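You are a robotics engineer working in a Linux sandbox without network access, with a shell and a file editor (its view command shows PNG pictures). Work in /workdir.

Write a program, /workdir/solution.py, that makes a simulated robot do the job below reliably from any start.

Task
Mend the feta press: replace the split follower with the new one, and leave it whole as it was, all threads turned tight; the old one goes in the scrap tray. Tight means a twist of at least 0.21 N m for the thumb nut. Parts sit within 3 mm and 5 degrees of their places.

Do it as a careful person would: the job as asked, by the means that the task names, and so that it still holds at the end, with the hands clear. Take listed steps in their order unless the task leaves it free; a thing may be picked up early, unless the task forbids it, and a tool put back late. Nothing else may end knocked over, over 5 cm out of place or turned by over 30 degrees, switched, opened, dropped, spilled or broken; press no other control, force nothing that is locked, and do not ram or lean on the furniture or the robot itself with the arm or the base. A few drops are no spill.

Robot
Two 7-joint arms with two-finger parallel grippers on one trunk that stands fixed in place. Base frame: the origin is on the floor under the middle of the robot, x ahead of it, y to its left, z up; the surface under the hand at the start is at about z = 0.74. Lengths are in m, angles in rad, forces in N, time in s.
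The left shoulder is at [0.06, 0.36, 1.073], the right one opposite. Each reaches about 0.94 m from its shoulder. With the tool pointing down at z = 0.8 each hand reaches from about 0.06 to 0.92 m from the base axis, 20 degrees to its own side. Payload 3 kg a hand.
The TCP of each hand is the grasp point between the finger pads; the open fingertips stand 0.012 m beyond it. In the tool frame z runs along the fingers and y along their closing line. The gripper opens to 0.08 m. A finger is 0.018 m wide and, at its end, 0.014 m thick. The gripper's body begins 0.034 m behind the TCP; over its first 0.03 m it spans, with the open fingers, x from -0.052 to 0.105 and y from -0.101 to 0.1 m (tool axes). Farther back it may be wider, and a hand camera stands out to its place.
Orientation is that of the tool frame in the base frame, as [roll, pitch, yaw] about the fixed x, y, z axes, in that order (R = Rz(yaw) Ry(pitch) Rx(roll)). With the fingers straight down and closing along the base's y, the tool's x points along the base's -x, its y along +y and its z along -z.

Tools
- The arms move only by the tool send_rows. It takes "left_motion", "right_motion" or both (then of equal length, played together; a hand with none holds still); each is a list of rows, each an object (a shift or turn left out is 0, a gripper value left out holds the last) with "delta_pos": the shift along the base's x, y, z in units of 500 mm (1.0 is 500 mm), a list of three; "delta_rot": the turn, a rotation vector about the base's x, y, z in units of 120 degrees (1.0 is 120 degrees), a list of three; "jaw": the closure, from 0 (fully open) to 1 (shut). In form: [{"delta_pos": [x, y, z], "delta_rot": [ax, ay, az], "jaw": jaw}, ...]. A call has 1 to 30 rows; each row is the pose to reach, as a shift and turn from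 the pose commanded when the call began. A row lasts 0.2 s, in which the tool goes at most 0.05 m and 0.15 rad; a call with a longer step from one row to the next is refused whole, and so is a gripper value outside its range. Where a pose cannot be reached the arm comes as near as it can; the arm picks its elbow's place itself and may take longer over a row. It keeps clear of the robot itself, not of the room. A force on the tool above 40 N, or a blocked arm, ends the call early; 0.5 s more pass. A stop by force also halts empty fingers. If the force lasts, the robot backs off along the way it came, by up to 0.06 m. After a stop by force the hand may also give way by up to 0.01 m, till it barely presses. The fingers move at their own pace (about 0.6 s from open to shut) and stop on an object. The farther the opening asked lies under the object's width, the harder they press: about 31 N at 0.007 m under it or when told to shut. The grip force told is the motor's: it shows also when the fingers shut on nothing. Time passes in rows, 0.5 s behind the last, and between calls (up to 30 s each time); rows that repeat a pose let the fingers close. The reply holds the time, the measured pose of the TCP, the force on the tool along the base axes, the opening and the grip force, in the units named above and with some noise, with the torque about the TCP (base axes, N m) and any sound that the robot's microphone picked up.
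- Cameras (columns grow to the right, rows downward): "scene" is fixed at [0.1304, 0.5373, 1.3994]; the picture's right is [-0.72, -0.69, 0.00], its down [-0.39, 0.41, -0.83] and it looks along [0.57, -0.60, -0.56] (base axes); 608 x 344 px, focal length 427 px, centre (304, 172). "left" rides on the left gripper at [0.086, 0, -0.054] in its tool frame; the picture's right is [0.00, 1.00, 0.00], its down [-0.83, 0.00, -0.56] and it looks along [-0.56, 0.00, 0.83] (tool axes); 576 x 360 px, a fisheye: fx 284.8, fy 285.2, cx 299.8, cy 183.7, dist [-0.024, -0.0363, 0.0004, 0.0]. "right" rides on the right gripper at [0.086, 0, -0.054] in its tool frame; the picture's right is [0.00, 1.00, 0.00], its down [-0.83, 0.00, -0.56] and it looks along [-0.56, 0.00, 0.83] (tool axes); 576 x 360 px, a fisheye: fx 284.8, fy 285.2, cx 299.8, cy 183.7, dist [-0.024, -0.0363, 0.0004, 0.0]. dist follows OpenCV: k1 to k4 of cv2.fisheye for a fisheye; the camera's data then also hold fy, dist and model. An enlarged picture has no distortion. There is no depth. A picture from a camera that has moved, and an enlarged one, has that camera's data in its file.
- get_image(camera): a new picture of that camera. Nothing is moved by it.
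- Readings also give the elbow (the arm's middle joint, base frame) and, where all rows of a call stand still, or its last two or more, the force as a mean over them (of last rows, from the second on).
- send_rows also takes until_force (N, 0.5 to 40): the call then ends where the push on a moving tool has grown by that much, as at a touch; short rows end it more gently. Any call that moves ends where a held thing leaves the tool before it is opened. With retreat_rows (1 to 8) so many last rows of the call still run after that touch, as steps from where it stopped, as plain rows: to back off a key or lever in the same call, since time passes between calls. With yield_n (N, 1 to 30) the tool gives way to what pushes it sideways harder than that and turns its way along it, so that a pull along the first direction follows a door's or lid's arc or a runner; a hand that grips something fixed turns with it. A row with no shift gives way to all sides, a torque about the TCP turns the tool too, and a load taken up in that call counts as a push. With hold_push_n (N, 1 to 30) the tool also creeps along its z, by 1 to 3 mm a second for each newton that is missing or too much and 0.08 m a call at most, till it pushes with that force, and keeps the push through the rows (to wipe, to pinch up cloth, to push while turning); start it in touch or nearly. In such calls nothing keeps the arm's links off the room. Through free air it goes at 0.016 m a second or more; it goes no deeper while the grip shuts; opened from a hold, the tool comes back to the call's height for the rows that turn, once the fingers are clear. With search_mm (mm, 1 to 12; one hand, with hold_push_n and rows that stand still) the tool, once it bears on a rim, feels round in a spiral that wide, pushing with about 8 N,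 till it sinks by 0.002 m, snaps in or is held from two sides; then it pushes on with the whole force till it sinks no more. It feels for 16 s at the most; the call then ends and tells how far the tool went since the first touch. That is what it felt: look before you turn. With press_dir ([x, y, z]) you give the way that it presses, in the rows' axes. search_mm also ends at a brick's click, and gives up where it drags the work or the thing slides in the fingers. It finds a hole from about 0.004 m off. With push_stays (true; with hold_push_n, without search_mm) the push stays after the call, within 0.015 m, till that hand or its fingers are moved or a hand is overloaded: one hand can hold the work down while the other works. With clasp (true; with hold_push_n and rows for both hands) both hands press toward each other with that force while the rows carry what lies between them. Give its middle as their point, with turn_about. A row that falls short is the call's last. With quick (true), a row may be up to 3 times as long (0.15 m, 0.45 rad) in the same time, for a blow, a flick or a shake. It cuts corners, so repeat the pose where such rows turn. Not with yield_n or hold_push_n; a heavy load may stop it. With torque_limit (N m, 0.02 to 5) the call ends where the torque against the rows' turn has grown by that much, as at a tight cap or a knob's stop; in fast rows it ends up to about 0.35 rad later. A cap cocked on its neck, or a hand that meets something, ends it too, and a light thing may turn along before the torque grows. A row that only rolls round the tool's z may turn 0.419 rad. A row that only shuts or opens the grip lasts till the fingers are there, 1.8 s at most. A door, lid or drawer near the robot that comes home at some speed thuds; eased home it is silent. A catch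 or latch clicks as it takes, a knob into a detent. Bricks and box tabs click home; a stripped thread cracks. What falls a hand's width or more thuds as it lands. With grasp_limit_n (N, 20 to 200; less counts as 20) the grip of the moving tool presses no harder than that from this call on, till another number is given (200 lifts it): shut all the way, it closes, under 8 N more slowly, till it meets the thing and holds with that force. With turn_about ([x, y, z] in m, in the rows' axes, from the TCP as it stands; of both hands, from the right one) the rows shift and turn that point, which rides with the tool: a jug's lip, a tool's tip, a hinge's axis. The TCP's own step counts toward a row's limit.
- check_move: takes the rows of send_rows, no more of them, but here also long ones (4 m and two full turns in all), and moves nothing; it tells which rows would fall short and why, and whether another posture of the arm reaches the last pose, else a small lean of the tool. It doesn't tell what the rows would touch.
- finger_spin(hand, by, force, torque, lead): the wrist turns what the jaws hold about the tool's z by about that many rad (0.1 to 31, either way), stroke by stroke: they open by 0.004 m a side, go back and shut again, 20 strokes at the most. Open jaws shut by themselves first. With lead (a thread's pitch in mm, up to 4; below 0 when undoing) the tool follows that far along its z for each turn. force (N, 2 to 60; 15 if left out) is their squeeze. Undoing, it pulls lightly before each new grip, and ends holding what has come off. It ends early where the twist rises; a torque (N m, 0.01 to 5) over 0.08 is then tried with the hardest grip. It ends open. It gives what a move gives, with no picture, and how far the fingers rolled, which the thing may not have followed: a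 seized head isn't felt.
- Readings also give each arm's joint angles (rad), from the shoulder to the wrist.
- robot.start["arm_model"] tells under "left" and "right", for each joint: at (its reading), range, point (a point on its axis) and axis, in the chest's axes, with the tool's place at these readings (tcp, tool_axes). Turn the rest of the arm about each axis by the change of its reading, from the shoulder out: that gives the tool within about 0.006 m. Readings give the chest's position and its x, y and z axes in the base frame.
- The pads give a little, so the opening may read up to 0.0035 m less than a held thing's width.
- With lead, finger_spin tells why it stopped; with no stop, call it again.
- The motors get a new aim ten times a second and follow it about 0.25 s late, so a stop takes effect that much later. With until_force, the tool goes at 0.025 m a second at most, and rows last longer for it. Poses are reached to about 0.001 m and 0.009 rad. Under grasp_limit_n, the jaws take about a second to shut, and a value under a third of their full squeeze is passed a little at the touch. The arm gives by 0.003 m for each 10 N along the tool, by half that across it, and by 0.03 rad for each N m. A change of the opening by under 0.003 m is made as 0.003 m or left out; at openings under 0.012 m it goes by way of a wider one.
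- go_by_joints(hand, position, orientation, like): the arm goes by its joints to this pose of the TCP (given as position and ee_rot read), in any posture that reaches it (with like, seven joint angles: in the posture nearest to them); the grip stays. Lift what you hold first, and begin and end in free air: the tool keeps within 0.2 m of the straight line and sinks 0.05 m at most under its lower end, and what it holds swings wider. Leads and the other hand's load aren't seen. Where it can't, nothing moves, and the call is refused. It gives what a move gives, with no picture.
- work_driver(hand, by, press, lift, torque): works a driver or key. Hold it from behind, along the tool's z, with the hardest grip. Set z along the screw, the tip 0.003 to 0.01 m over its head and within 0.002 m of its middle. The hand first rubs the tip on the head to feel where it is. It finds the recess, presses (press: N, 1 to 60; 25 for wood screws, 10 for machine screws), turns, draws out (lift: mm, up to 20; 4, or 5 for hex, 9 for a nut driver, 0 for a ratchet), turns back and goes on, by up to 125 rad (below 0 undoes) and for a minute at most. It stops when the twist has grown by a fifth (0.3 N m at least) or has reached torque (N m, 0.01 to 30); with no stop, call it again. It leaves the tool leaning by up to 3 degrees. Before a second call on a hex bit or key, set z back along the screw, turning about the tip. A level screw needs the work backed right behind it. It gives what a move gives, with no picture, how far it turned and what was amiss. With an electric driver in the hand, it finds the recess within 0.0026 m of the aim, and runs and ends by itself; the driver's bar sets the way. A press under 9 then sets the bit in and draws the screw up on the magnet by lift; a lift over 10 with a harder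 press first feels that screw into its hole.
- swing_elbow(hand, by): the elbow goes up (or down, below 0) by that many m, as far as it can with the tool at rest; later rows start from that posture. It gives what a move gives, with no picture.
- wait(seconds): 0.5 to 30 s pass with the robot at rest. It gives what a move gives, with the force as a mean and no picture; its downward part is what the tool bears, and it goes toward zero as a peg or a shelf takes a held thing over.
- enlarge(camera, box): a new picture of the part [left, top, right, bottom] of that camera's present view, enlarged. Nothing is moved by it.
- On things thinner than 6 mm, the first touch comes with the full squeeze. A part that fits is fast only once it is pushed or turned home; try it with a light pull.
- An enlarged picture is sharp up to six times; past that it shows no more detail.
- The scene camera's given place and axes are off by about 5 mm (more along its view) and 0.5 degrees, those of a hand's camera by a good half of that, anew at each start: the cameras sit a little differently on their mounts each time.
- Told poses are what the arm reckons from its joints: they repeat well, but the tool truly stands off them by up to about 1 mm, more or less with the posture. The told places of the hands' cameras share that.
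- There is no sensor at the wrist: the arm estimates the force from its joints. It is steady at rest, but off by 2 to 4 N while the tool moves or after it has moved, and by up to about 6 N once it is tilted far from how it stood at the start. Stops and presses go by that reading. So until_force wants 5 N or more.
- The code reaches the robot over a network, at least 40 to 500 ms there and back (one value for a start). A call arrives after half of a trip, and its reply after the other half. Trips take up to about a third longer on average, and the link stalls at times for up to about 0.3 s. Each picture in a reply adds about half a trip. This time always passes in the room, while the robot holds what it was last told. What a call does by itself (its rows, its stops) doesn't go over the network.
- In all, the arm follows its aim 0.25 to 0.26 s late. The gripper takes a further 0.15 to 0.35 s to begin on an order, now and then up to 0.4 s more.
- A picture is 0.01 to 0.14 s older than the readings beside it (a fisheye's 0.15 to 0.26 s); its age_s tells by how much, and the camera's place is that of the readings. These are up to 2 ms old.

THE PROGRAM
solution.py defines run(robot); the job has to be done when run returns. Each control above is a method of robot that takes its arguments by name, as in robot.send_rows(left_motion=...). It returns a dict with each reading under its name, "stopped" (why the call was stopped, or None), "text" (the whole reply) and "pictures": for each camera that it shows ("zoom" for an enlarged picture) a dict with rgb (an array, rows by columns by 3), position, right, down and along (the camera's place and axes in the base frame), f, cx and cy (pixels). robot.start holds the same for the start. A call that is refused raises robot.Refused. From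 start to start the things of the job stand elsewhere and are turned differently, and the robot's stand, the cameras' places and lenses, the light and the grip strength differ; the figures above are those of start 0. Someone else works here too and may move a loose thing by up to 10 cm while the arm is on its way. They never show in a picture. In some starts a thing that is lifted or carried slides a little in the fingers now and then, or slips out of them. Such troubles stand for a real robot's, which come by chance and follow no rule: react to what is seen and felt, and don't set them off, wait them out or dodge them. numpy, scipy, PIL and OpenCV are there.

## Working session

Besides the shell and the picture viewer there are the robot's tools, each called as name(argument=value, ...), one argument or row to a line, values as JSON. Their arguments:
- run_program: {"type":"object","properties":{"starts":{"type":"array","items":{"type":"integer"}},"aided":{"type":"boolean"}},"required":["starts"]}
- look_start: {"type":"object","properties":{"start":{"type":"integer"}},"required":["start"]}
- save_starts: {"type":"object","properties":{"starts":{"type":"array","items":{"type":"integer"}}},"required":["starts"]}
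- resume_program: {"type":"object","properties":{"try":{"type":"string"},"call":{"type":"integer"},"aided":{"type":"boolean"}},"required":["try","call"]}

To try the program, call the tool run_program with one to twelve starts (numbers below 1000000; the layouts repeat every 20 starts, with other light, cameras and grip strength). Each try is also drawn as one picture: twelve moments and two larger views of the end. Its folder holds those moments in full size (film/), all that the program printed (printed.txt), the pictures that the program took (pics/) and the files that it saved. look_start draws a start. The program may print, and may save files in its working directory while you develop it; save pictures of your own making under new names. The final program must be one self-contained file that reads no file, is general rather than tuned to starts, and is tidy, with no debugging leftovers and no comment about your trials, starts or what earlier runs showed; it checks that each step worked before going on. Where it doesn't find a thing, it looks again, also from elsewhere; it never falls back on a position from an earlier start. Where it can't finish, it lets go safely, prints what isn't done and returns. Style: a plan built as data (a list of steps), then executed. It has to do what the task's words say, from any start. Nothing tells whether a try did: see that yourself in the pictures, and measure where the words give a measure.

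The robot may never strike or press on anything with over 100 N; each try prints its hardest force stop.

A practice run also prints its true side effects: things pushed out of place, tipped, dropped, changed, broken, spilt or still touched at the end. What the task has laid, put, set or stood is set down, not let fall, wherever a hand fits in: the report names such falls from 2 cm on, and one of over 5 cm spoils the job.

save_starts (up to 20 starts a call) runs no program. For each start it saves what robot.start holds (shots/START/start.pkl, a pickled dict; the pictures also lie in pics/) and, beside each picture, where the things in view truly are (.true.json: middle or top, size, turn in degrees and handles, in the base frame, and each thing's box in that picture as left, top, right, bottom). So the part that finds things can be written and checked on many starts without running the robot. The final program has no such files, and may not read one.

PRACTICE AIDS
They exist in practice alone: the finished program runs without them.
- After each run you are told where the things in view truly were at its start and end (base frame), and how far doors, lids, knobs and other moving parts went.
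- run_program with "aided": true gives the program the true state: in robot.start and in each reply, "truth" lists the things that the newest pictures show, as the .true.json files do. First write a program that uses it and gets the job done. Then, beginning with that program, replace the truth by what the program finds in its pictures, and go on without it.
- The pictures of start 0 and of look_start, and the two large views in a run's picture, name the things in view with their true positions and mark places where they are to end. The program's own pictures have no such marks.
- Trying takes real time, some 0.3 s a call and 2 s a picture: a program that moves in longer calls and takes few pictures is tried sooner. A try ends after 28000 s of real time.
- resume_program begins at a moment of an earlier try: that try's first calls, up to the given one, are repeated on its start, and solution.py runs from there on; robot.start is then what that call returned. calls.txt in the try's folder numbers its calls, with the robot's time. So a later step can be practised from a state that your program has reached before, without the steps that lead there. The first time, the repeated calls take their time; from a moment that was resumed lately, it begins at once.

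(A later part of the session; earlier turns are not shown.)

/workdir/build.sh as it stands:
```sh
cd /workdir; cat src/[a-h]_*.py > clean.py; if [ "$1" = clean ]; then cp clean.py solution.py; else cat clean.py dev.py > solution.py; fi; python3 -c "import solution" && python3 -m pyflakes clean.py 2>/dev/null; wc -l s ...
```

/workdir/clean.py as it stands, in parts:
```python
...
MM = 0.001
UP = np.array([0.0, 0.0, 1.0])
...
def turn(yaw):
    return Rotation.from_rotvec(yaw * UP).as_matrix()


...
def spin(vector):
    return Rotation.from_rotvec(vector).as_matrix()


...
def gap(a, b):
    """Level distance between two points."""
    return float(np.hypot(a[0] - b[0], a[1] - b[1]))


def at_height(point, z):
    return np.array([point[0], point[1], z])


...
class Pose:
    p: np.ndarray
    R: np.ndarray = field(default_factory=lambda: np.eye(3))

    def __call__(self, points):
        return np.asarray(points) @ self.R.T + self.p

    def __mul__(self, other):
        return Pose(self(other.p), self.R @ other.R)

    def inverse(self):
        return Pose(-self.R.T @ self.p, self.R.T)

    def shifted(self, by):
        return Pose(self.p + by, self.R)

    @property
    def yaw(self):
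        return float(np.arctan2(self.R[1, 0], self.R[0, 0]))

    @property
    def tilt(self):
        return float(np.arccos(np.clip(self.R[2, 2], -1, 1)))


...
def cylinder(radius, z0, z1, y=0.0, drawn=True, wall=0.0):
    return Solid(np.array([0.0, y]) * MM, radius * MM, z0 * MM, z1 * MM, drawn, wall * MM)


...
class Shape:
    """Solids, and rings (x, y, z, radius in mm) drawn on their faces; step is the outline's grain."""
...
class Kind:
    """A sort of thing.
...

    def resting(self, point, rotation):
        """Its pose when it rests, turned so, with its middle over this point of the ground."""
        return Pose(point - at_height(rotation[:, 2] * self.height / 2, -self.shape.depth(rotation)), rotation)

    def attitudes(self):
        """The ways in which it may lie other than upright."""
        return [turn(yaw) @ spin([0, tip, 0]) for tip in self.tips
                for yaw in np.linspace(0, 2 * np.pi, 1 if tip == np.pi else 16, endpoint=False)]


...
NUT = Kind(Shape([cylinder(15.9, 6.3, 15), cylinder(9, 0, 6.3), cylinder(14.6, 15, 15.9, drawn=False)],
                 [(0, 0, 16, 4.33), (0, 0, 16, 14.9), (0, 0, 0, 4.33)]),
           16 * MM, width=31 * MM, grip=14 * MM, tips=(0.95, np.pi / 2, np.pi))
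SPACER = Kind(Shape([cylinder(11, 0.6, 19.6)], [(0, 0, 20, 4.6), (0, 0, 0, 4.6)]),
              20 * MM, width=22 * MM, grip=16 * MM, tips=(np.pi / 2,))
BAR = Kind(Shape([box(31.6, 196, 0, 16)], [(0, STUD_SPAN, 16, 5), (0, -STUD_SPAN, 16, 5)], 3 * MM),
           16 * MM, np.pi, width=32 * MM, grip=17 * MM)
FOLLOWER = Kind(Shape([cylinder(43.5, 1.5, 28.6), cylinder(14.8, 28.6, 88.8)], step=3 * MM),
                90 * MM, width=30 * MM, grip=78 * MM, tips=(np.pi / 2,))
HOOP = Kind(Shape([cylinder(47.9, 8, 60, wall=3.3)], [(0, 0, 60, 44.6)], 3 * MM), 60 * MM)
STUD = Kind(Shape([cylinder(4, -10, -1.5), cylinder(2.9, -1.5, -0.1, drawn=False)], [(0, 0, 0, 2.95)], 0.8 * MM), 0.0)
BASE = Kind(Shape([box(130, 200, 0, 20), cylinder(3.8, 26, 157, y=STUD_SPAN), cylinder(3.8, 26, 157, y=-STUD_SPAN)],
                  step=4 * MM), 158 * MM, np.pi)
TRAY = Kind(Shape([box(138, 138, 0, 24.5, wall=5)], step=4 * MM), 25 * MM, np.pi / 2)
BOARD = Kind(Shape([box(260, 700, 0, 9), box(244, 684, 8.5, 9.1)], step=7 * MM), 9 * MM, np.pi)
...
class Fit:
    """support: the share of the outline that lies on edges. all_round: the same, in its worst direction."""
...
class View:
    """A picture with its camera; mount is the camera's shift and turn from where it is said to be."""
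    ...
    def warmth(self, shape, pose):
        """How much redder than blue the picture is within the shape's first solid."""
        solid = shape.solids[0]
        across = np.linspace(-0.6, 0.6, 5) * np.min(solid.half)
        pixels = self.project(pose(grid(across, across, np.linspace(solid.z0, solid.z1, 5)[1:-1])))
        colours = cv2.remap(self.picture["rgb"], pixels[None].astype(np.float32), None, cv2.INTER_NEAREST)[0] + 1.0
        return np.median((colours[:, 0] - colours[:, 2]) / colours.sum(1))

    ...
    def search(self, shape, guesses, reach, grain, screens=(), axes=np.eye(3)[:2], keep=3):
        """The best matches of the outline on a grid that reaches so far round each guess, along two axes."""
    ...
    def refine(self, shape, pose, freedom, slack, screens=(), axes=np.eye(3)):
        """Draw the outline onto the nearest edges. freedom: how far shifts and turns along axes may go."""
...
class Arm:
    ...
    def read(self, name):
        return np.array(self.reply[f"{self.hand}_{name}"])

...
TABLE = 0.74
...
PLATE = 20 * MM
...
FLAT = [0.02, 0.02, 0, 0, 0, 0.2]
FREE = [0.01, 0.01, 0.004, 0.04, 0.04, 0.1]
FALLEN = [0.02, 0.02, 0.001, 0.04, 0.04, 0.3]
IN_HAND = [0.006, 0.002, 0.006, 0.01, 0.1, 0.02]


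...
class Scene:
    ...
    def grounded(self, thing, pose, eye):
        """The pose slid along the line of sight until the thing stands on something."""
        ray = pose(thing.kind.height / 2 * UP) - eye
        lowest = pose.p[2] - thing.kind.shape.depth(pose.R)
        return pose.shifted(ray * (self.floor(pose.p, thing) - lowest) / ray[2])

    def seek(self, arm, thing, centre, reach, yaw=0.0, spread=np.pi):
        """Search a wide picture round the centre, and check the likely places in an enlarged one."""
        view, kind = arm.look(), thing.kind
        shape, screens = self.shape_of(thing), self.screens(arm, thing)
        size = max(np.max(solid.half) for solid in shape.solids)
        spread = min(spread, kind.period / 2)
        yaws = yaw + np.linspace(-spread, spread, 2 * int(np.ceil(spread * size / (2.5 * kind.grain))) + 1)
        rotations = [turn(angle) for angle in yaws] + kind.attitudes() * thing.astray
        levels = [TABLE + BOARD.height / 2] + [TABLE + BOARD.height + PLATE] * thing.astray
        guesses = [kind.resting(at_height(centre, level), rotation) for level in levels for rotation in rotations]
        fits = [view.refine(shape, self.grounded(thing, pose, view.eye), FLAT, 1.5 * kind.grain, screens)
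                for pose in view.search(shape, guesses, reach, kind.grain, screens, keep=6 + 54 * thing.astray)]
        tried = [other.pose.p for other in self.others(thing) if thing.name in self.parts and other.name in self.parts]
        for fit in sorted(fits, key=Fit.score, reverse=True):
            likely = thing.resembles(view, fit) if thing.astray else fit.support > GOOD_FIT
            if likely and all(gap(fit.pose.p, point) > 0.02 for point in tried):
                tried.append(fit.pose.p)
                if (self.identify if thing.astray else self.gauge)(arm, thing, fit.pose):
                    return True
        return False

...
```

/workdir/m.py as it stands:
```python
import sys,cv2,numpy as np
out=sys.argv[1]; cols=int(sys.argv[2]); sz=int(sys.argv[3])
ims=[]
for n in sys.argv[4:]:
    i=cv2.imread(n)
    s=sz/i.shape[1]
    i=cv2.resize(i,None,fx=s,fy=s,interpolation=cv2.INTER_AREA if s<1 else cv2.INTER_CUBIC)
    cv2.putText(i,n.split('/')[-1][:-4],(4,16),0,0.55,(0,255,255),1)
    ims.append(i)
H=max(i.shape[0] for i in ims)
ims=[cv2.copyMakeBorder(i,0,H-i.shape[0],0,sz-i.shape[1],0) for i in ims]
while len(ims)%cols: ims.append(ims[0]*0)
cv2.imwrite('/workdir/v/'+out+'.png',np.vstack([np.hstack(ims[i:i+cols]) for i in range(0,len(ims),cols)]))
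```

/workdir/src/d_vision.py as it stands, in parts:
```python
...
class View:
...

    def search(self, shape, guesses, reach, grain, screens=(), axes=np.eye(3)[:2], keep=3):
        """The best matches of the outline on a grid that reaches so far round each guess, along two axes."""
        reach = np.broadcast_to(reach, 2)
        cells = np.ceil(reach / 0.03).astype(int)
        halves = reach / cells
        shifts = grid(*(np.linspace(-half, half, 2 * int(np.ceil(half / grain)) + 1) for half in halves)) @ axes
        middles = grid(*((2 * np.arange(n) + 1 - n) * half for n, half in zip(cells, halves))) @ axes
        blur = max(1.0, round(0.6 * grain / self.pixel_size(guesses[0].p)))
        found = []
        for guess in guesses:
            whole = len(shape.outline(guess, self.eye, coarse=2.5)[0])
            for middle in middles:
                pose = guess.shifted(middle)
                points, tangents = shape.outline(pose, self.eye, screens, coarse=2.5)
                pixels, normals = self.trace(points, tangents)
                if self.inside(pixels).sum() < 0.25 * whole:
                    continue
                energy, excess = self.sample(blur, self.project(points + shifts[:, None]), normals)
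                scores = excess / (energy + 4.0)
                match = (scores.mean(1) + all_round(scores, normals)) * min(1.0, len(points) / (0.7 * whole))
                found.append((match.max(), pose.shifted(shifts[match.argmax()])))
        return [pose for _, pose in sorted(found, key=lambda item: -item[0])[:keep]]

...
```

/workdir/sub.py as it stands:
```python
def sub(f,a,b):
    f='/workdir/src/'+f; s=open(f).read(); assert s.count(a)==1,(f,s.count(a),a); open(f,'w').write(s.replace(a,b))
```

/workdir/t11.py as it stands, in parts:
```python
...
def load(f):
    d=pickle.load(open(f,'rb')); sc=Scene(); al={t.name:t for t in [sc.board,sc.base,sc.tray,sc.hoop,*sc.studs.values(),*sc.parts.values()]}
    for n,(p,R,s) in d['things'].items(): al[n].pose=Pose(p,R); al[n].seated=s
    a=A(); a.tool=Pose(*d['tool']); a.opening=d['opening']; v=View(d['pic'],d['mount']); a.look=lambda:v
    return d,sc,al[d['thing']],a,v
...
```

```bash
cd /workdir && python3 - <<'E'
import glob,re
for f in sorted(glob.glob('runs/0*/log.txt')):
    step=''; tr=False; out=[]
    for l in open(f):
        if ' STEP ' in l: step=l.split('STEP')[1].strip()
        if 'SEEK' in l and not step.startswith(('survey','recover')): out.append(step+': '+l.split('SEEK')[1].strip()[:60])
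        m=re.search(r'GAUGE (\S+) OK .* d \[(\S+), (\S+), (\S+)\]',l)
        if m and not step.startswith(('survey','recover','calib')) and max(abs(float(m[2])),abs(float(m[3])))>9: out.append(step+': '+m[1]+' d '+m[2]+' '+m[3])
    if out: print(f[5:-8],out[:3])
E
```

```text
010_start12 ['put_on new follower: 089_l_seek_new_follower True [611.8, -13.8, 748.2] cpu 0.6']
010_start15 ['set_aside left nut: 046_r_left_nut d -11.2 -0.1', 'set_aside left nut: 051_r_seek_press True [560.7, -87.7, 749.0] cpu 6.9', 'set_aside left nut: 054_r_seek_left_nut False  cpu 0.6']
010_start18 ['set_aside right nut: 065_r_right_nut d -10.3 5.9', 'set_aside right nut: 070_r_seek_press True [545.1, -66.5, 749.0] cpu 6.6', 'set_aside right nut: 073_r_seek_right_nut False  cpu 0.6']
010_start2 ['tighten right nut: 221_r_right_nut d -7.9 10.9']
010_start4 ['set_aside right nut: 064_r_seek_press True [620.4, 14.5, 749.0] cpu 6.8', 'set_aside right nut: 067_r_seek_right_nut False  cpu 0.6', 'set_aside right nut: 071_r_seek_right_nut False  cpu 0.4']
010_start5 ['set_aside left nut: 048_l_seek_press True [527.6, -18.9, 749.0] cpu 7.5', 'tighten right nut: 183_r_seek_press True [539.3, -13.1, 749.0] cpu 6.8']
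010_start6 ['set_aside right nut: 067_r_right_nut d -14.7 14.2', 'set_aside right nut: 071_l_right_nut d 13.1 -2.2', 'set_aside right nut: 076_l_seek_press True [579.0, 49.8, 749.0] cpu 6.7']
010_start7 ['set_aside right nut: 062_r_seek_press True [612.6, -75.9, 749.0] cpu 6.8', 'set_aside right nut: 065_r_seek_right_nut False  cpu 0.5', 'set_aside right nut: 067_r_seek_right_nut False  cpu 0.5']
012_start10 ['take_off right nut: 051_r_seek_press False  cpu 4.3', 'take_off right nut: 052_r_seek_press False  cpu 4.3', 'take_off right nut: 053_r_seek_press False  cpu 4.1']
012_start13 ['put_on crossbar: 088_l_seek_crossbar True [347.5, 183.4, 739.2] cpu 4.3']
012_start16 ['run_down right nut 0.0: 107_r_seek_right_nut True [342.1, -310.6, 740.0] cpu 0.8']
012_start3 ['calibrate left: 019_l_seek_press True [650.2, 46.1, 749.0] cpu 8.0']
012_start9 ['take_off right nut: 050_r_seek_press True [619.4, -68.4, 749.0] cpu 4.4']
013_start8 ['take_off left spacer: 062_l_left_spacer d 11.1 -0.8', 'put_on new follower: 084_r_seek_new_follower True [644.9, -282.8, 748.1] cpu 0.6']
014_start24 ['put_on crossbar: 089_l_seek_crossbar True [364.4, 22.1, 738.8] cpu 5.2']
014_start26 ['put_on crossbar: 090_l_seek_crossbar True [330.9, 31.3, 739.2] cpu 5.7']
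014_start32 ['scrap split follower: 084_l_scrap_tray d 1.6 -10.9']
014_start40 ['scrap split follower: 082_l_scrap_tray d -7.2 9.5']
016_start100 ['put_on new follower: 111_r_seek_press True [630.3, -43.3, 749.0] cpu 5.4', 'put_on new follower: 114_r_seek_press True [630.3, -43.3, 749.0] cpu 4.7', 'put_on new follower: 117_r_seek_press True [630.6, -43.3, 749.0] cpu 3.2']
016_start109 ['take_off left spacer: 066_l_left_spacer d 12.3 1.5']
```

```bash
cd /workdir && grep -n "GAUGE 1[01][0-9]\|SEEK 1[01]" runs/016_start100/log.txt | cut -c1-170 | sed -n 4,24p; R=runs/016_start100; ls $R/1[01]*hoop*jpg; python3 m.py a 3 420 $(ls $R/1[01]*hoop*jpg | head -3) $(ls runs/014_start2[245]/*hoop*.jpg | head -3)
```

```text
403: 619.5  GAUGE 103_r_new_follower OK 0.86/0.72 w0.20 [683.4, -253.7, 748.7] d [0.2, 0.3, 0.1] yaw -1.1 tilt 0.2  TRUE d[-0.6, -0.5, -0.3] tilt 0
407: 623.7  GAUGE 104_r_new_follower OK 0.82/0.69 w0.21 [683.5, -254.1, 763.9] d [0.1, -0.5, 0.3] yaw -1.1 tilt 0.4 grip [-0.6, -1.1, 78.1] TRUE d[-0.2, -0.9, -0.1] tilt 
411: 630.5  GAUGE 105_r_new_follower OK 0.76/0.67 w0.20 [382.2, -345.5, 769.8] d [-0.0, 0.2, -0.1] yaw -0.9 tilt 0.9 grip [-0.6, -0.9, 78.2] TRUE d[0.9, -0.3, -0.2] tilt 
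416: 637.8  GAUGE 106_r_new_follower OK 0.84/0.69 w0.20 [382.3, -345.7, 739.1] d [-0.5, -0.4, -1.2] yaw -0.9 tilt 0.3  TRUE d[-0.5, -1.6, -0.9] tilt 0
419: 640.6  GAUGE 107_r_new_follower OK 0.84/0.71 w0.20 [382.4, -345.0, 739.4] d [0.1, 0.7, 0.3] yaw -0.9 tilt 0.2  TRUE d[-0.4, -0.9, -0.6] tilt 0
421: 644.0  GAUGE 108_r_new_follower OK 0.84/0.69 w0.20 [382.6, -345.0, 739.7] d [0.1, 0.0, 0.3] yaw -0.9 tilt 0.3  TRUE d[-0.2, -0.8, -0.3] tilt 0
425: 648.3  GAUGE 109_r_new_follower OK 0.79/0.71 w0.20 [382.7, -344.7, 755.8] d [-0.2, -0.5, -0.1] yaw -0.9 tilt 0.8 grip [0.5, -0.9, 77.1] TRUE d[0.2, -0.4, -0.2] tilt 
428: 653.6  GAUGE 110_r_hoop FAIL 0.43/0.36 w0.05 [628.9, -46.3, 769.0] d [1.7, -5.7, 0.0] yaw -9.4 tilt 0.0  TRUE d[-2.1, -4.3, 0.0] tilt 0
430: 655.7  GAUGE 112_r_press OK 0.85/0.74 w0.05 [630.3, -43.3, 749.0] d [0.5, 0.8, 0.0] yaw -13.1 tilt 0.0  TRUE d[-1.7, -1.3, 0.0] tilt 0
431: 655.7  SEEK 111_r_seek_press True [630.3, -43.3, 749.0] cpu 5.4
433: 663.3  GAUGE 113_r_hoop FAIL 0.42/0.17 w0.05 [631.3, -42.4, 769.0] d [0.9, 0.8, 0.0] yaw -13.1 tilt 0.0  TRUE d[0.3, -0.4, 0.0] tilt 0
435: 665.5  GAUGE 115_r_press OK 0.86/0.76 w0.05 [630.3, -43.3, 749.0] d [0.6, 0.8, 0.0] yaw -13.1 tilt 0.0  TRUE d[-1.7, -1.3, 0.0] tilt 0
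436: 665.5  SEEK 114_r_seek_press True [630.3, -43.3, 749.0] cpu 4.7
438: 672.3  GAUGE 116_r_hoop FAIL 0.43/0.28 w0.05 [631.0, -40.6, 769.0] d [0.8, 2.7, 0.0] yaw -14.5 tilt 0.0  TRUE d[0.0, 1.4, 0.0] tilt 0
440: 674.4  GAUGE 118_r_press OK 0.85/0.75 w0.05 [630.6, -43.3, 749.0] d [0.5, 0.8, 0.0] yaw -13.1 tilt 0.0  TRUE d[-1.4, -1.3, 0.0] tilt 0
441: 674.4  SEEK 117_r_seek_press True [630.6, -43.3, 749.0] cpu 3.2
443: 679.8  GAUGE 119_r_hoop OK 0.67/0.42 w0.05 [630.4, -43.6, 769.0] d [-0.1, -0.3, 0.0] yaw -13.1 tilt 0.0  TRUE d[-0.6, -1.6, 0.0] tilt 0
runs/016_start100/110_r_hoop_X.jpg
runs/016_start100/113_r_hoop_X.jpg
runs/016_start100/116_r_hoop_X.jpg
runs/016_start100/119_r_hoop.jpg
```

View /workdir/v/a.png

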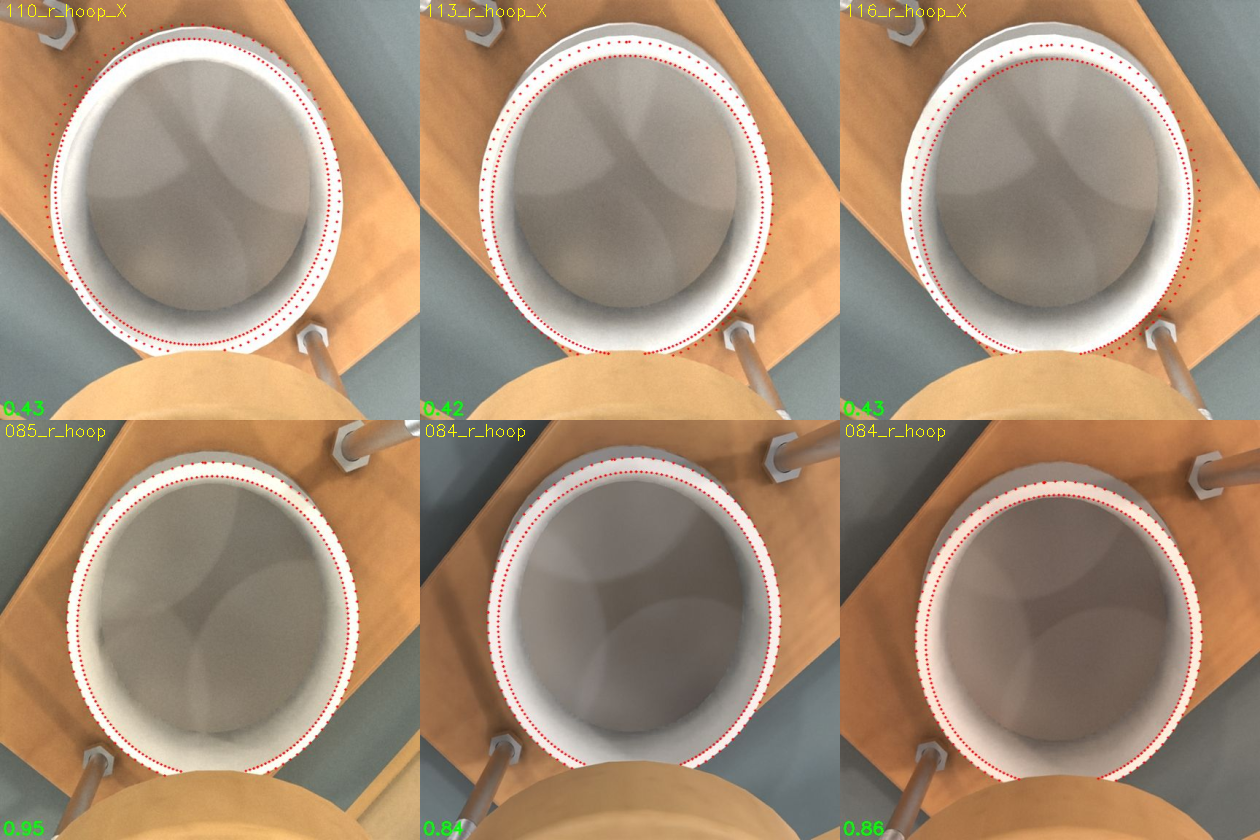

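```bash
cd /workdir && ls runs/016_start100/pics | sed -n '1,8p'; ls runs/016_start100/pics | wc -l; cat runs/016_start100/pics/$(ls runs/016_start100/pics | grep zoom.json | head -1) | head -c 700; grep MOUNT runs/016_start100/log.txt; sed -n 426,428p runs/016_start100/log.txt | cut -c1-120
```

```text
000_left.json
000_left.png
000_right.json
000_right.png
000_scene.json
000_scene.png
003_left.json
003_left.png
334
{"position": [0.3635, 0.2, 1.1537], "right": [0.0005, 1.0, -0.0017], "down": [0.8275, 0.0006, 0.5615], "along": [0.5615, -0.0017, -0.8275], "f": 134.3, "cx": 287.8, "cy": 287.8, "age_s": 0.193}  52.8  MOUNT right [-0.5, 0.0, 3.1, -4.3, 2.5, -7.3] [623.2, -114.3, 911.0]
  81.2  MOUNT left [1.7, -0.7, -1.2, 3.1, 0.8, -2.1] [648.2, 34.3, 911.0]
 650.6   #416 r n6  [383.2, -344.5, 1020.6] y-0.00 e [0.3, 0.2, -0.4] F [2.1, 1.2, -2.8] Tz 0.06 w29.4 j7 -0.45 
 653.6   #417 r n12  [668.5, -11.4, 1019.8] y0.60 e [0.1, 1.0, -1.2] F [1.7, -0.4, -1.9] Tz 0.04 w29.4 j7 -0.41 
 653.6  GAUGE 110_r_hoop FAIL 0.43/0.36 w0.05 [628.9, -46.3, 769.0] d [1.7, -5.7, 0.0] yaw -9.4 tilt 0.0  TRUE d[-2.1, -
```

```bash
cd /workdir && cat > off.py <<'E'
import glob,re,json,os,numpy as np,cv2
from clean import *
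def picture(path):
    d=json.load(open(path[:-4]+'.json')); d['rgb']=cv2.imread(path)[:,:,::-1].copy(); return d
def gauges(pattern,runs='runs/01[3-9]*'):
    "yields (run, name, view, logged pose, true offset)"
    for f in sorted(glob.glob(runs+'/log.txt')):
        run=os.path.dirname(f); mount={'l':np.zeros(6),'r':np.zeros(6)}; n=0
        zooms={int(os.path.basename(p).split('_')[0]):p for p in glob.glob(run+'/pics/*_zoom.png')}
        for l in open(f):
            m=re.search(r'MOUNT (\w)\w+ (\[.*?\])',l)
            if m: mount[m[1]]=np.array(eval(m[2]))/1000
            m=re.search(r' #(\d+) ',l)
            if m: n=int(m[1])
            m=re.search(r'GAUGE (\d+_(\w)_\S+) (OK|FAIL) (\S+) \S+ (\[.*?\]) d (\[.*?\]) yaw (\S+) tilt (\S+)',l)
            if m:
                later=[k for k in zooms if k>n]
                if not later: continue
                n=min(later)
                if re.search(pattern,m[1]):
                    t=re.search(r'TRUE d(\[.*?\])',l); p=np.array(eval(m[5]))/1000
                    yield run,m[1],View(picture(zooms[n]),mount[m[2]]),Pose(p,turn(np.radians(float(m[7])))),(p-np.array(eval(t[1]))/1000 if t else None),m[4]
E
cat > t17.py <<'E'
from off import *
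M={'now':HOOP.shape,'outer':Shape([cylinder(47.9, 8, 60, wall=3.3)], [], 2 * MM),
   'outer+floor':Shape([cylinder(47.9, 8, 60, wall=3.3)], [(0,0,60,47.9)], 3 * MM)}
for run,name,v,pose,true,sc in gauges('hoop'):
    out=''
    for k,sh in M.items():
        g=Pose(at_height(pose.p if true is None else true,.769)+[.003,-.002,0])
        fit=max([v.refine(sh,p,FLAT,.004) for p in v.search(sh,[g],.012,.002,keep=2)],key=Fit.score)
        out+=' | %.2f/%.2f %s'%(fit.support,fit.all_round,np.round((fit.pose.p-pose.p)[:2]*1000,1))
    print(run[5:],name[:3],sc,out)
E
python3 t17.py
```

```text
Traceback (most recent call last):
  File "/workdir/t17.py", line 8, in <module>
    fit=max([v.refine(sh,p,FLAT,.004) for p in v.search(sh,[g],.012,.002,keep=2)],key=Fit.score)
ValueError: max() iterable argument is empty
```

```bash
cd /workdir && ls runs/013_start0/pics | sed -n '7,30p' | tr '\n' ' '; ls runs/016_start100/pics | tail -8 | tr '\n' ' '; grep -c enlarge runs/016_start100/calls.txt; sed -n 415,422p runs/016_start100/calls.txt
```

```text
003_left.json 003_left.png 004_zoom.json 004_zoom.png 006_left.json 006_left.png 007_zoom.json 007_zoom.png 009_left.json 009_left.png 010_zoom.json 010_zoom.png 011_right.json 011_right.png 012_zoom.json 012_zoom.png 017_zoom.json 017_zoom.png 020_zoom.json 020_zoom.png 024_zoom.json 024_zoom.png 026_zoom.json 026_zoom.png 638_zoom.json 638_zoom.png 642_zoom.json 642_zoom.png 643_zoom.json 643_zoom.png 649_zoom.json 649_zoom.png 153
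415 648.5 s enlarge
416 650.6 s send_rows
417 653.6 s send_rows
418 653.7 s enlarge
419 655.7 s send_rows
420 655.8 s get_image
421 661.1 s enlarge
422 663.3 s send_rows
```

```bash
cd /workdir && python3 - <<'E'
s=open('off.py').read()
s=s.replace("zooms={int(os.path.basename(p).split('_')[0]):p for p in glob.glob(run+'/pics/*_zoom.png')}",
"zooms=dict(zip([int(c.split()[0]) for c in open(run+'/calls.txt') if c.strip().endswith('enlarge')],sorted(glob.glob(run+'/pics/*_zoom.png'),key=lambda p:int(os.path.basename(p).split('_')[0]))))")
open('off.py','w').write(s)
E
python3 t17.py
```

```text
014_start22 085 0.95/0.84  | 0.87/0.63 [0. 0.] | 0.87/0.57 [0. 0.] | 0.46/0.22 [-2.5  1.4]
014_start24 084 0.84/0.74  | 0.35/0.24 [-3.4 -0.6] | 0.43/0.19 [-3.2 -0.4] | 0.44/0.21 [-3.2 -0.3]
014_start25 084 0.86/0.76  | 0.36/0.22 [-3.1  1.5] | 0.82/0.53 [-0.  -0.1] | 0.42/0.25 [-4.2  1.4]
014_start26 085 0.91/0.79  | 0.34/0.29 [-2.5 -3.9] | 0.84/0.52 [-0.   0.1] | 0.85/0.52 [-0.   0.1]
014_start27 083 0.90/0.81  | 0.32/0.22 [-3.2  1.4] | 0.35/0.18 [-2.6  0.9] | 0.43/0.23 [-3.3  0.2]
014_start32 092 0.94/0.84  | 0.92/0.76 [-0.1 -0. ] | 0.88/0.64 [-0.1 -0.1] | 0.89/0.64 [-0.  -0.1]
014_start33 090 0.94/0.86  | 0.93/0.86 [0. 0.] | 0.97/0.89 [0. 0.] | 0.97/0.89 [0. 0.]
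014_start35 086 0.94/0.84  | 0.94/0.84 [-0.   0.1] | 0.96/0.85 [0. 0.] | 0.98/0.91 [0. 0.]
014_start38 082 0.96/0.88  | 0.94/0.84 [-0.  -0.1] | 0.92/0.77 [-0.  -0.1] | 0.94/0.77 [-0.  -0.1]
014_start40 090 0.96/0.86  | 0.86/0.57 [-0.   0.1] | 0.45/0.23 [-0.2  3.2] | 0.44/0.24 [-0.3  3.2]
014_start43 086 0.93/0.83  | 0.37/0.26 [-3.1  1.2] | 0.82/0.51 [ 0. -0.] | 0.83/0.51 [ 0. -0.]
015_start41 089 0.95/0.86  | 0.28/0.20 [-4.6  2. ] | 0.82/0.48 [ 0.1 -0.1] | 0.83/0.48 [ 0.1 -0.1]
016_start100 110 0.43/0.36  | 0.42/0.34 [0. 0.] | 0.40/0.20 [-1.   2.3] | 0.41/0.21 [-1.1  2.3]
016_start100 113 0.42/0.17  | 0.71/0.53 [-0.8 -1.4] | 0.87/0.62 [-0.9 -1.3] | 0.89/0.62 [-0.9 -1.3]
016_start100 116 0.43/0.28  | 0.45/0.32 [-2.2 -6.5] | 0.89/0.64 [-0.5 -3.4] | 0.89/0.64 [-0.5 -3.4]
016_start100 119 0.67/0.42  | 0.67/0.45 [ 0. -0.] | 0.89/0.66 [-0.1  0. ] | 0.89/0.65 [-0.1  0.1]
016_start101 102 0.87/0.74  | 0.35/0.23 [-2.5  2.4] | 0.42/0.29 [-2.   2.1] | 0.41/0.29 [-2.2  1.9]
016_start102 127 0.80/0.67  | 0.35/0.18 [-3.4  0. ] | 0.82/0.51 [0.3 0.4] | 0.84/0.51 [0.2 0.4]
016_start108 112 0.80/0.54  | 0.43/0.30 [-2.2 -2.9] | 0.51/0.28 [-2.7 -3.2] | 0.53/0.30 [-2.5 -3.3]
```

```bash
cd /workdir && cat > /tmp/p.py <<'E'
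from sub import sub
sub('d_vision.py','''axes=np.eye(3)[:2], keep=3):
        """The best matches of the outline on a grid that reaches so far round each guess, along two axes."""''','''axes=np.eye(3)[:2], keep=3, peaks=1):
        """The best matches of the outline on a grid that reaches so far round each guess, along two axes."""''')
sub('d_vision.py','''                found.append((match.max(), pose.shifted(shifts[match.argmax()])))
''','''                for _ in range(peaks):
                    best = shifts[match.argmax()]
                    found.append((match.max(), pose.shifted(best)))
                    match[np.linalg.norm(shifts - best, axis=1) < 1.2 * grain] = -1
''')
E
PYTHONPATH=. python3 /tmp/p.py; sh build.sh; cat > t17.py <<'E'
from off import *
import time
M={'now':HOOP.shape,'outer':Shape([cylinder(47.9, 8, 60, wall=3.3)], [], 2 * MM)}
G=list(gauges('hoop')); rng=np.random.default_rng(0); offs=rng.uniform(-.006,.006,(4,3))*[1,1,0]
for k,sh in M.items():
  for grain,peaks,slack in [(.002,1,2),(.002,5,2),(.002,5,1),(.0014,4,1.5),(.001,1,2),(.001,3,2)]:
    ok=0; S=[]; t0=time.time()
    for run,name,v,pose,true,sc in G:
        ref=pose.p if '100' not in run else np.array([.6304,-.0436,.769])
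        for o in offs:
            fit=max([v.refine(sh,p,FLAT,slack*grain) for p in v.search(sh,[Pose(ref+o)],.012,grain,keep=peaks,peaks=peaks)],key=Fit.score)
            good=gap(fit.pose.p,ref)<.001; ok+=good
            if good: S.append(fit.support)
    print(k,grain,peaks,slack,ok,'of',len(G)*4,'min support %.2f'%min(S),'t %.2f'%((time.time()-t0)/len(G)/4))
E
python3 t17.py
```

```text
1518 solution.py
now 0.002 1 2 35 of 76 min support 0.67 t 0.03
now 0.002 5 2 69 of 76 min support 0.59 t 0.09
now 0.002 5 1 68 of 76 min support 0.59 t 0.06
now 0.0014 4 1.5 75 of 76 min support 0.59 t 0.06
now 0.001 1 2 76 of 76 min support 0.59 t 0.03
now 0.001 3 2 76 of 76 min support 0.59 t 0.04
outer 0.002 1 2 50 of 76 min support 0.82 t 0.01
outer 0.002 5 2 76 of 76 min support 0.82 t 0.04
outer 0.002 5 1 76 of 76 min support 0.82 t 0.04
outer 0.0014 4 1.5 76 of 76 min support 0.82 t 0.03
outer 0.001 1 2 76 of 76 min support 0.81 t 0.01
outer 0.001 3 2 76 of 76 min support 0.82 t 0.02
```

```bash
cd /workdir && cat > t18.py <<'E'
from off import *
import time
rng=np.random.default_rng(0); offs=rng.uniform(-.006,.006,(2,3))*[1,1,0]
sc=Scene()
for pat,kind,fr in [('new_follower',FOLLOWER,FREE),('split_follower',FOLLOWER,FLAT),('crossbar',BAR,FREE),('tray',TRAY,FLAT),('stud',STUD,FLAT),('spacer',SPACER,FREE),('nut',NUT,FREE)]:
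    G=[g for g in gauges(pat,'runs/014*') if float(g[5].split('/')[0])>.55]; G=[G[i] for i in rng.permutation(len(G))[:30]]; sh=kind.shape
    g0=min(.7*sh.step,.002); out=''
    for grain,peaks in [(g0,1),(g0,3),(min(g0,.001),1),(min(g0,.001),3)]:
        ok=0; t0=time.time()
        for run,name,v,pose,true,s in G:
            for o in offs:
                fit=max([v.refine(sh,p,fr,2*grain) for p in v.search(sh,[pose.shifted(o)],.012,grain,keep=peaks,peaks=peaks)],key=Fit.score,default=None)
                ok+=fit is not None and gap(fit.pose.p,pose.p)<.0015
        out+=' | g%.1f p%d: %d t%.2f'%(grain*1000,peaks,ok,(time.time()-t0)/len(G)/2)
    print(pat,len(G)*2,out)
E
python3 t18.py
```

```text
new_follower 60  | g2.0 p1: 52 t0.07 | g2.0 p3: 54 t0.04 | g1.0 p1: 58 t0.04 | g1.0 p3: 54 t0.06
split_follower 60  | g2.0 p1: 60 t0.06 | g2.0 p3: 60 t0.04 | g1.0 p1: 60 t0.03 | g1.0 p3: 60 t0.03
crossbar 60  | g2.0 p1: 60 t0.04 | g2.0 p3: 60 t0.03 | g1.0 p1: 60 t0.02 | g1.0 p3: 60 t0.03
tray 60  | g2.0 p1: 42 t0.04 | g2.0 p3: 41 t0.02 | g1.0 p1: 41 t0.02 | g1.0 p3: 45 t0.02
stud 60  | g0.6 p1: 60 t0.05 | g0.6 p3: 60 t0.03 | g0.6 p1: 60 t0.02 | g0.6 p3: 60 t0.03
spacer 60  | g1.1 p1: 60 t0.05 | g1.1 p3: 59 t0.03 | g1.0 p1: 60 t0.02 | g1.0 p3: 58 t0.03
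nut 60  | g1.1 p1: 60 t0.05 | g1.1 p3: 60 t0.05 | g1.0 p1: 60 t0.03 | g1.0 p3: 60 t0.05
```

```bash
cd /workdir && cp -r src src_v4 && cat > /tmp/p.py <<'E'
from sub import sub
sub('d_vision.py','keep=3, peaks=1):','keep=3):')
sub('d_vision.py','''                for _ in range(peaks):
                    best = shifts[match.argmax()]
                    found.append((match.max(), pose.shifted(best)))
                    match[np.linalg.norm(shifts - best, axis=1) < 1.2 * grain] = -1
''','''                found.append((match.max(), pose.shifted(shifts[match.argmax()])))
''')
sub('c_models.py','HOOP = Kind(Shape([cylinder(47.9, 8, 60, wall=3.3)], [(0, 0, 60, 44.6)], 3 * MM), 60 * MM)','HOOP = Kind(Shape([cylinder(47.9, 8, 60, wall=3.3)]), 60 * MM)')
E
PYTHONPATH=. python3 /tmp/p.py; sh build.sh; cat > t19.py <<'E'
import pickle,glob,numpy as np
from clean import *
# list fallen-thing seek pictures and where the thing truly is in them
for s in (103,104,105,106,107,108,109):
    fs=sorted(glob.glob(f'runs/016_start{s}/*seek*.pkl')); out=[]
    for f in fs:
        d=pickle.load(open(f,'rb'))
        if int(f.split('/')[-1][:3])<80: continue
        T=[t for t in d['truth'] if t['name']==d['thing']]
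        out.append((f.split('/')[-1][:3],d['thing'][:3],np.round(d['centre'][:2],2).tolist(),T[0]['centre'] if T else None,(T[0]['tilt'],T[0]['yaw']) if T else None))
    print(s,len(out),out[:2],out[-1])
E
python3 t19.py
```

```text
1515 solution.py
103 112 [('086', 'new', [0.66, -0.03], [0.776, -0.141, 0.776], (123, -21.0)), ('088', 'new', [0.66, -0.03], [0.776, -0.141, 0.776], (123, -21.0))] ('334', 'new', [0.66, -0.35], [0.776, -0.141, 0.776], (123, -21.0))
104 112 [('084', 'spl', [0.68, 0.13], [0.789, 0.074, 0.775], (121, -162.0)), ('089', 'spl', [0.68, 0.13], [0.789, 0.074, 0.775], (121, -162.0))] ('580', 'spl', [0.68, -0.19], [0.789, 0.074, 0.775], (121, -162.0))
105 113 [('084', 'lef', [0.43, 0.11], None, None), ('097', 'cro', [0.58, -0.04], [0.581, -0.038, 0.915], (0, -79.0))] ('290', 'cro', [0.58, -0.36], [0.581, -0.038, 0.915], (0, -79.0))
106 10 [('080', 'cro', [0.41, 0.07], [0.412, 0.069, 0.748], (0, -90.0)), ('092', 'spl', [0.61, 0.08], [0.602, 0.055, 0.829], (34, -111.0))] ('135', 'spl', [0.45, -0.08], [0.602, 0.055, 0.829], (34, -111.0))
107 13 [('094', 'new', [0.61, -0.14], [0.594, -0.166, 0.811], (92, -51.0)), ('098', 'new', [0.61, -0.14], [0.594, -0.166, 0.811], (92, -51.0))] ('123', 'new', [0.61, 0.18], [0.594, -0.166, 0.811], (92, -51.0))
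108 74 [('080', 'cro', [0.41, -0.07], [0.413, -0.072, 0.748], (0, -82.0)), ('101', 'new', [0.58, -0.26], [0.578, -0.257, 0.794], (0, -172.0))] ('261', 'cro', [0.61, -0.2], [0.251, -0.053, 0.748], (180, -93.0))
109 13 [('098', 'new', [0.63, -0.1], [0.766, -0.323, 0.776], (107, -62.0)), ('099', 'new', [0.63, -0.1], [0.766, -0.323, 0.776], (107, -62.0))] ('120', 'new', [0.63, 0.22], [0.766, -0.323, 0.776], (107, -62.0))
```

```bash
cd /workdir && cat > /tmp/p.py <<'E'
from sub import sub
sub('c_models.py','''    def resting(self, point, rotation):''','''    @property
    def small(self):
        """A picture tells how far off a large thing is; a small one is taken to lie on the ground."""
        return self.shape.step < 2 * MM

    def resting(self, point, rotation):''')
sub('c_models.py','''        return [turn(yaw) @ spin([0, tip, 0]) for tip in self.tips
                for yaw in np.linspace(0, 2 * np.pi, 1 if tip == np.pi else 16, endpoint=False)]''','''        return [turn(yaw) @ spin([0, tip, 0]) for tip in self.tips
                for yaw in np.linspace(0, 2 * np.pi, 1 if tip == np.pi else 16 if self.small else 24, endpoint=False)]''')
sub('c_models.py','grip=78 * MM, tips=(np.pi / 2,))','grip=78 * MM, tips=(0.6, np.pi / 2, 2.05))')
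sub('f_scene.py','''FALLEN = [0.02, 0.02, 0.001, 0.04, 0.04, 0.3]
''','''FALLEN = [0.02, 0.02, 0.001, 0.04, 0.04, 0.3]
TUMBLED = [0.02, 0.02, 0.02, 0.3, 0.3, 0.3]
''')
sub('f_scene.py','''        levels = [TABLE + BOARD.height / 2] + [TABLE + BOARD.height + PLATE] * thing.astray
        guesses = [kind.resting(at_height(centre, level), rotation) for level in levels for rotation in rotations]
        fits = [view.refine(shape, self.grounded(thing, pose, view.eye), FLAT, 1.5 * kind.grain, screens)
                for pose in view.search(shape, guesses, reach, kind.grain, screens, keep=6 + 54 * thing.astray)]
''','''        grounds = [(at_height(centre, TABLE + BOARD.height / 2), reach)] + self.perches(thing)
        poses = [pose for ground, span in grounds
                 for pose in view.search(shape, [kind.resting(ground, rotation) for rotation in rotations], span,
                                         kind.grain, screens, keep=6 + 30 * thing.astray)]
        if thing.astray and not kind.small:
            fits = [view.refine(shape, pose, TUMBLED, 2 * kind.grain, screens) for pose in poses]
        else:
            fits = [view.refine(shape, self.grounded(thing, pose, view.eye), FLAT, 1.5 * kind.grain, screens)
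                    for pose in poses]
        self.fits = fits
''')
sub('f_scene.py','''    def seek(self, arm''','''    def perches(self, thing):
        """Places on the press where a fallen thing may lie: the middle of each, and how far it reaches."""
        levels = [(PLATE, 0.09)] * thing.astray
        if thing.astray and thing.kind is BAR:
            levels += [(PLATE + HOOP.height, 0.06), (BASE.height, 0.03)]
        return [(self.base.pose(level * UP), span) for level, span in levels]

    def seek(self, arm''')
E
PYTHONPATH=. python3 /tmp/p.py; sh build.sh; cat > t20.py <<'E'
import pickle,glob,sys,time,numpy as np
from clean import *
class A: pass
def load(f):
    d=pickle.load(open(f,'rb')); sc=Scene()
    al={t.name:t for t in [sc.board,sc.base,sc.tray,sc.hoop,*sc.studs.values(),*sc.parts.values()]}
    for n,(p,R,s) in d['things'].items(): al[n].pose=Pose(p,R); al[n].seated=s
    a=A(); a.held=None; a.opening=d['opening']; a.tool=Pose(*d['tool']); v=View(d['pic'],d['mount']); a.look=lambda:v
    th=al[d['thing']]; th.astray=True; th.seated=False
    return d,sc,a,v,th
if __name__=='__main__':
  for s,first,cnt in [(103,86,7),(104,84,4),(105,97,3),(106,92,4),(107,94,4),(108,119,4),(109,98,7)]:
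    if str(s) not in sys.argv[1:]: continue
    for f in [f for f in sorted(glob.glob(f'runs/016_start{s}/*seek*.pkl')) if int(f.split('/')[-1][:3])>=first][:cnt]:
        d,sc,a,v,th=load(f); sc.identify=lambda *x:False; t0=time.time()
        T=[t for t in d['truth'] if t['name']==d['thing']]; c=np.array(T[0]['centre']) if T else np.zeros(3)
        sc.seek(a,th,d['centre'],0.13,th.pose.yaw); F=sorted(sc.fits,key=Fit.score,reverse=True); mid=lambda f:f.pose(th.kind.height/2*UP)
        good=[f for f in F if np.linalg.norm(mid(f)-c)<.012]; bad=[f for f in F if np.linalg.norm(mid(f)-c)>=.012]
        sh=lambda f:'%.2f/%.2f w%.2f d%s t%.0f'%(f.support,f.all_round,v.warmth(th.kind.shape,f.pose),np.round((mid(f)-c)*1000).astype(int),np.degrees(f.pose.tilt))
        print(s,f.split('/')[-1][:3],'off %.2f'%np.abs(c-d['centre'])[:2].max(),'GOOD',sh(good[0]) if good else '-','BAD',sh(bad[0]) if bad else '-','cpu %.0f'%(time.time()-t0),flush=True)
E
(python3 t20.py 103 104 105 > /tmp/a.txt &  python3 t20.py 106 107 108 109 > /tmp/b.txt; wait); cat /tmp/a.txt /tmp/b.txt
```

```text
1534 solution.py
103 086 off 0.12 GOOD 0.78/0.63 w0.21 d[ 0  0 -2] t124 BAD 0.83/0.67 w0.05 d[-115  213   12] t141 cpu 11
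103 088 off 0.12 GOOD 0.79/0.69 w0.23 d[0 3 1] t119 BAD 0.79/0.67 w0.04 d[-130  196   32] t131 cpu 9
103 089 off 0.12 GOOD 0.83/0.57 w0.20 d[-1  2 -3] t122 BAD 0.87/0.73 w0.04 d[-121  173   32] t135 cpu 9
103 090 off 0.12 GOOD 0.70/0.57 w0.20 d[ 0  1 -2] t125 BAD 0.84/0.74 w0.03 d[-127  197   37] t135 cpu 9
103 091 off 0.28 GOOD - BAD 0.81/0.72 w0.05 d[-113  189   -9] t127 cpu 8
103 093 off 0.11 GOOD 0.75/0.60 w0.23 d[ 0  1 -3] t124 BAD 0.81/0.60 w0.04 d[-126  212   18] t127 cpu 9
103 095 off 0.27 GOOD - BAD 0.78/0.65 w0.05 d[-142  190   37] t125 cpu 11
104 084 off 0.11 GOOD 0.75/0.66 w0.15 d[ 3 -1 -4] t122 BAD 0.83/0.69 w0.03 d[-160  -75   30] t138 cpu 10
104 089 off 0.11 GOOD 0.79/0.68 w0.14 d[ 0 -2 -7] t124 BAD 0.75/0.62 w0.14 d[ 13   8 -10] t136 cpu 14
104 094 off 0.11 GOOD - BAD 0.95/0.81 w0.04 d[-169  -49  -18] t159 cpu 15
104 097 off 0.11 GOOD 0.79/0.69 w0.16 d[ 0 -1 -7] t122 BAD 0.68/0.58 w0.03 d[-155  -55   42] t107 cpu 10
105 097 off 0.00 GOOD 0.94/0.74 w0.20 d[ 2  0 -2] t1 BAD 0.97/0.00 w0.21 d[ -48  -13 -164] t10 cpu 7
105 098 off 0.00 GOOD 0.89/0.70 w0.19 d[2 0 1] t2 BAD 0.73/0.23 w0.19 d[  51   11 -162] t7 cpu 10
105 099 off 0.00 GOOD 0.86/0.63 w0.24 d[ 1  0 -1] t0 BAD 0.84/0.22 w0.05 d[ -48  -11 -163] t6 cpu 10
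106 092 off 0.02 GOOD 0.76/0.55 w0.08 d[-2 -2 -2] t34 BAD 0.74/0.58 w0.08 d[ 33  18 -39] t129 cpu 11
106 100 off 0.02 GOOD 0.67/0.48 w0.10 d[-3 -3 -3] t35 BAD 0.67/0.50 w0.09 d[ -4 -13  -6] t95 cpu 10
106 105 off 0.02 GOOD 0.82/0.69 w0.08 d[-2 -3  1] t34 BAD 0.89/0.73 w0.08 d[ 13  37 -35] t131 cpu 9
106 112 off 0.02 GOOD 0.72/0.60 w0.09 d[-3 -2 -3] t35 BAD 0.67/0.46 w0.09 d[-27   2 -18] t116 cpu 9
107 094 off 0.03 GOOD - BAD 0.84/0.57 w0.03 d[ 28 125  -2] t128 cpu 8
107 098 off 0.03 GOOD 0.83/0.68 w0.18 d[ 2 -1 -1] t92 BAD 0.67/0.55 w0.02 d[ 12 131  19] t86 cpu 9
107 103 off 0.03 GOOD 0.74/0.61 w0.19 d[ 1  1 -1] t93 BAD 0.85/0.67 w0.03 d[ 32 118   1] t125 cpu 10
107 106 off 0.03 GOOD 0.83/0.71 w0.19 d[ 1  2 -3] t93 BAD 0.74/0.66 w0.02 d[ 14 124 -13] t126 cpu 9
108 119 off 0.20 GOOD - BAD 0.66/0.40 w0.23 d[298  -5  11] t4 cpu 9
108 121 off 0.20 GOOD - BAD 0.68/0.29 w0.22 d[299 -25   5] t20 cpu 10
108 124 off 0.20 GOOD - BAD 0.72/0.43 w0.23 d[302  -5  -3] t5 cpu 10
108 127 off 0.20 GOOD - BAD 0.61/0.22 w0.10 d[306  -8  19] t9 cpu 7
109 098 off 0.23 GOOD - BAD 0.89/0.75 w0.08 d[-140  322   13] t135 cpu 9
109 099 off 0.23 GOOD - BAD 0.69/0.55 w0.07 d[-147  259   68] t33 cpu 11
109 100 off 0.23 GOOD - BAD 0.86/0.72 w0.09 d[-146  284   36] t127 cpu 11
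109 101 off 0.23 GOOD - BAD 0.82/0.65 w0.06 d[-154  311   33] t135 cpu 9
109 104 off 0.39 GOOD - BAD 0.77/0.67 w0.08 d[-154  297   16] t123 cpu 11
109 105 off 0.13 GOOD 0.73/0.54 w0.26 d[-2  1 -2] t109 BAD 0.77/0.66 w0.07 d[-159  314   26] t128 cpu 15
109 107 off 0.29 GOOD - BAD 0.85/0.66 w0.09 d[-172  297   46] t120 cpu 12
```

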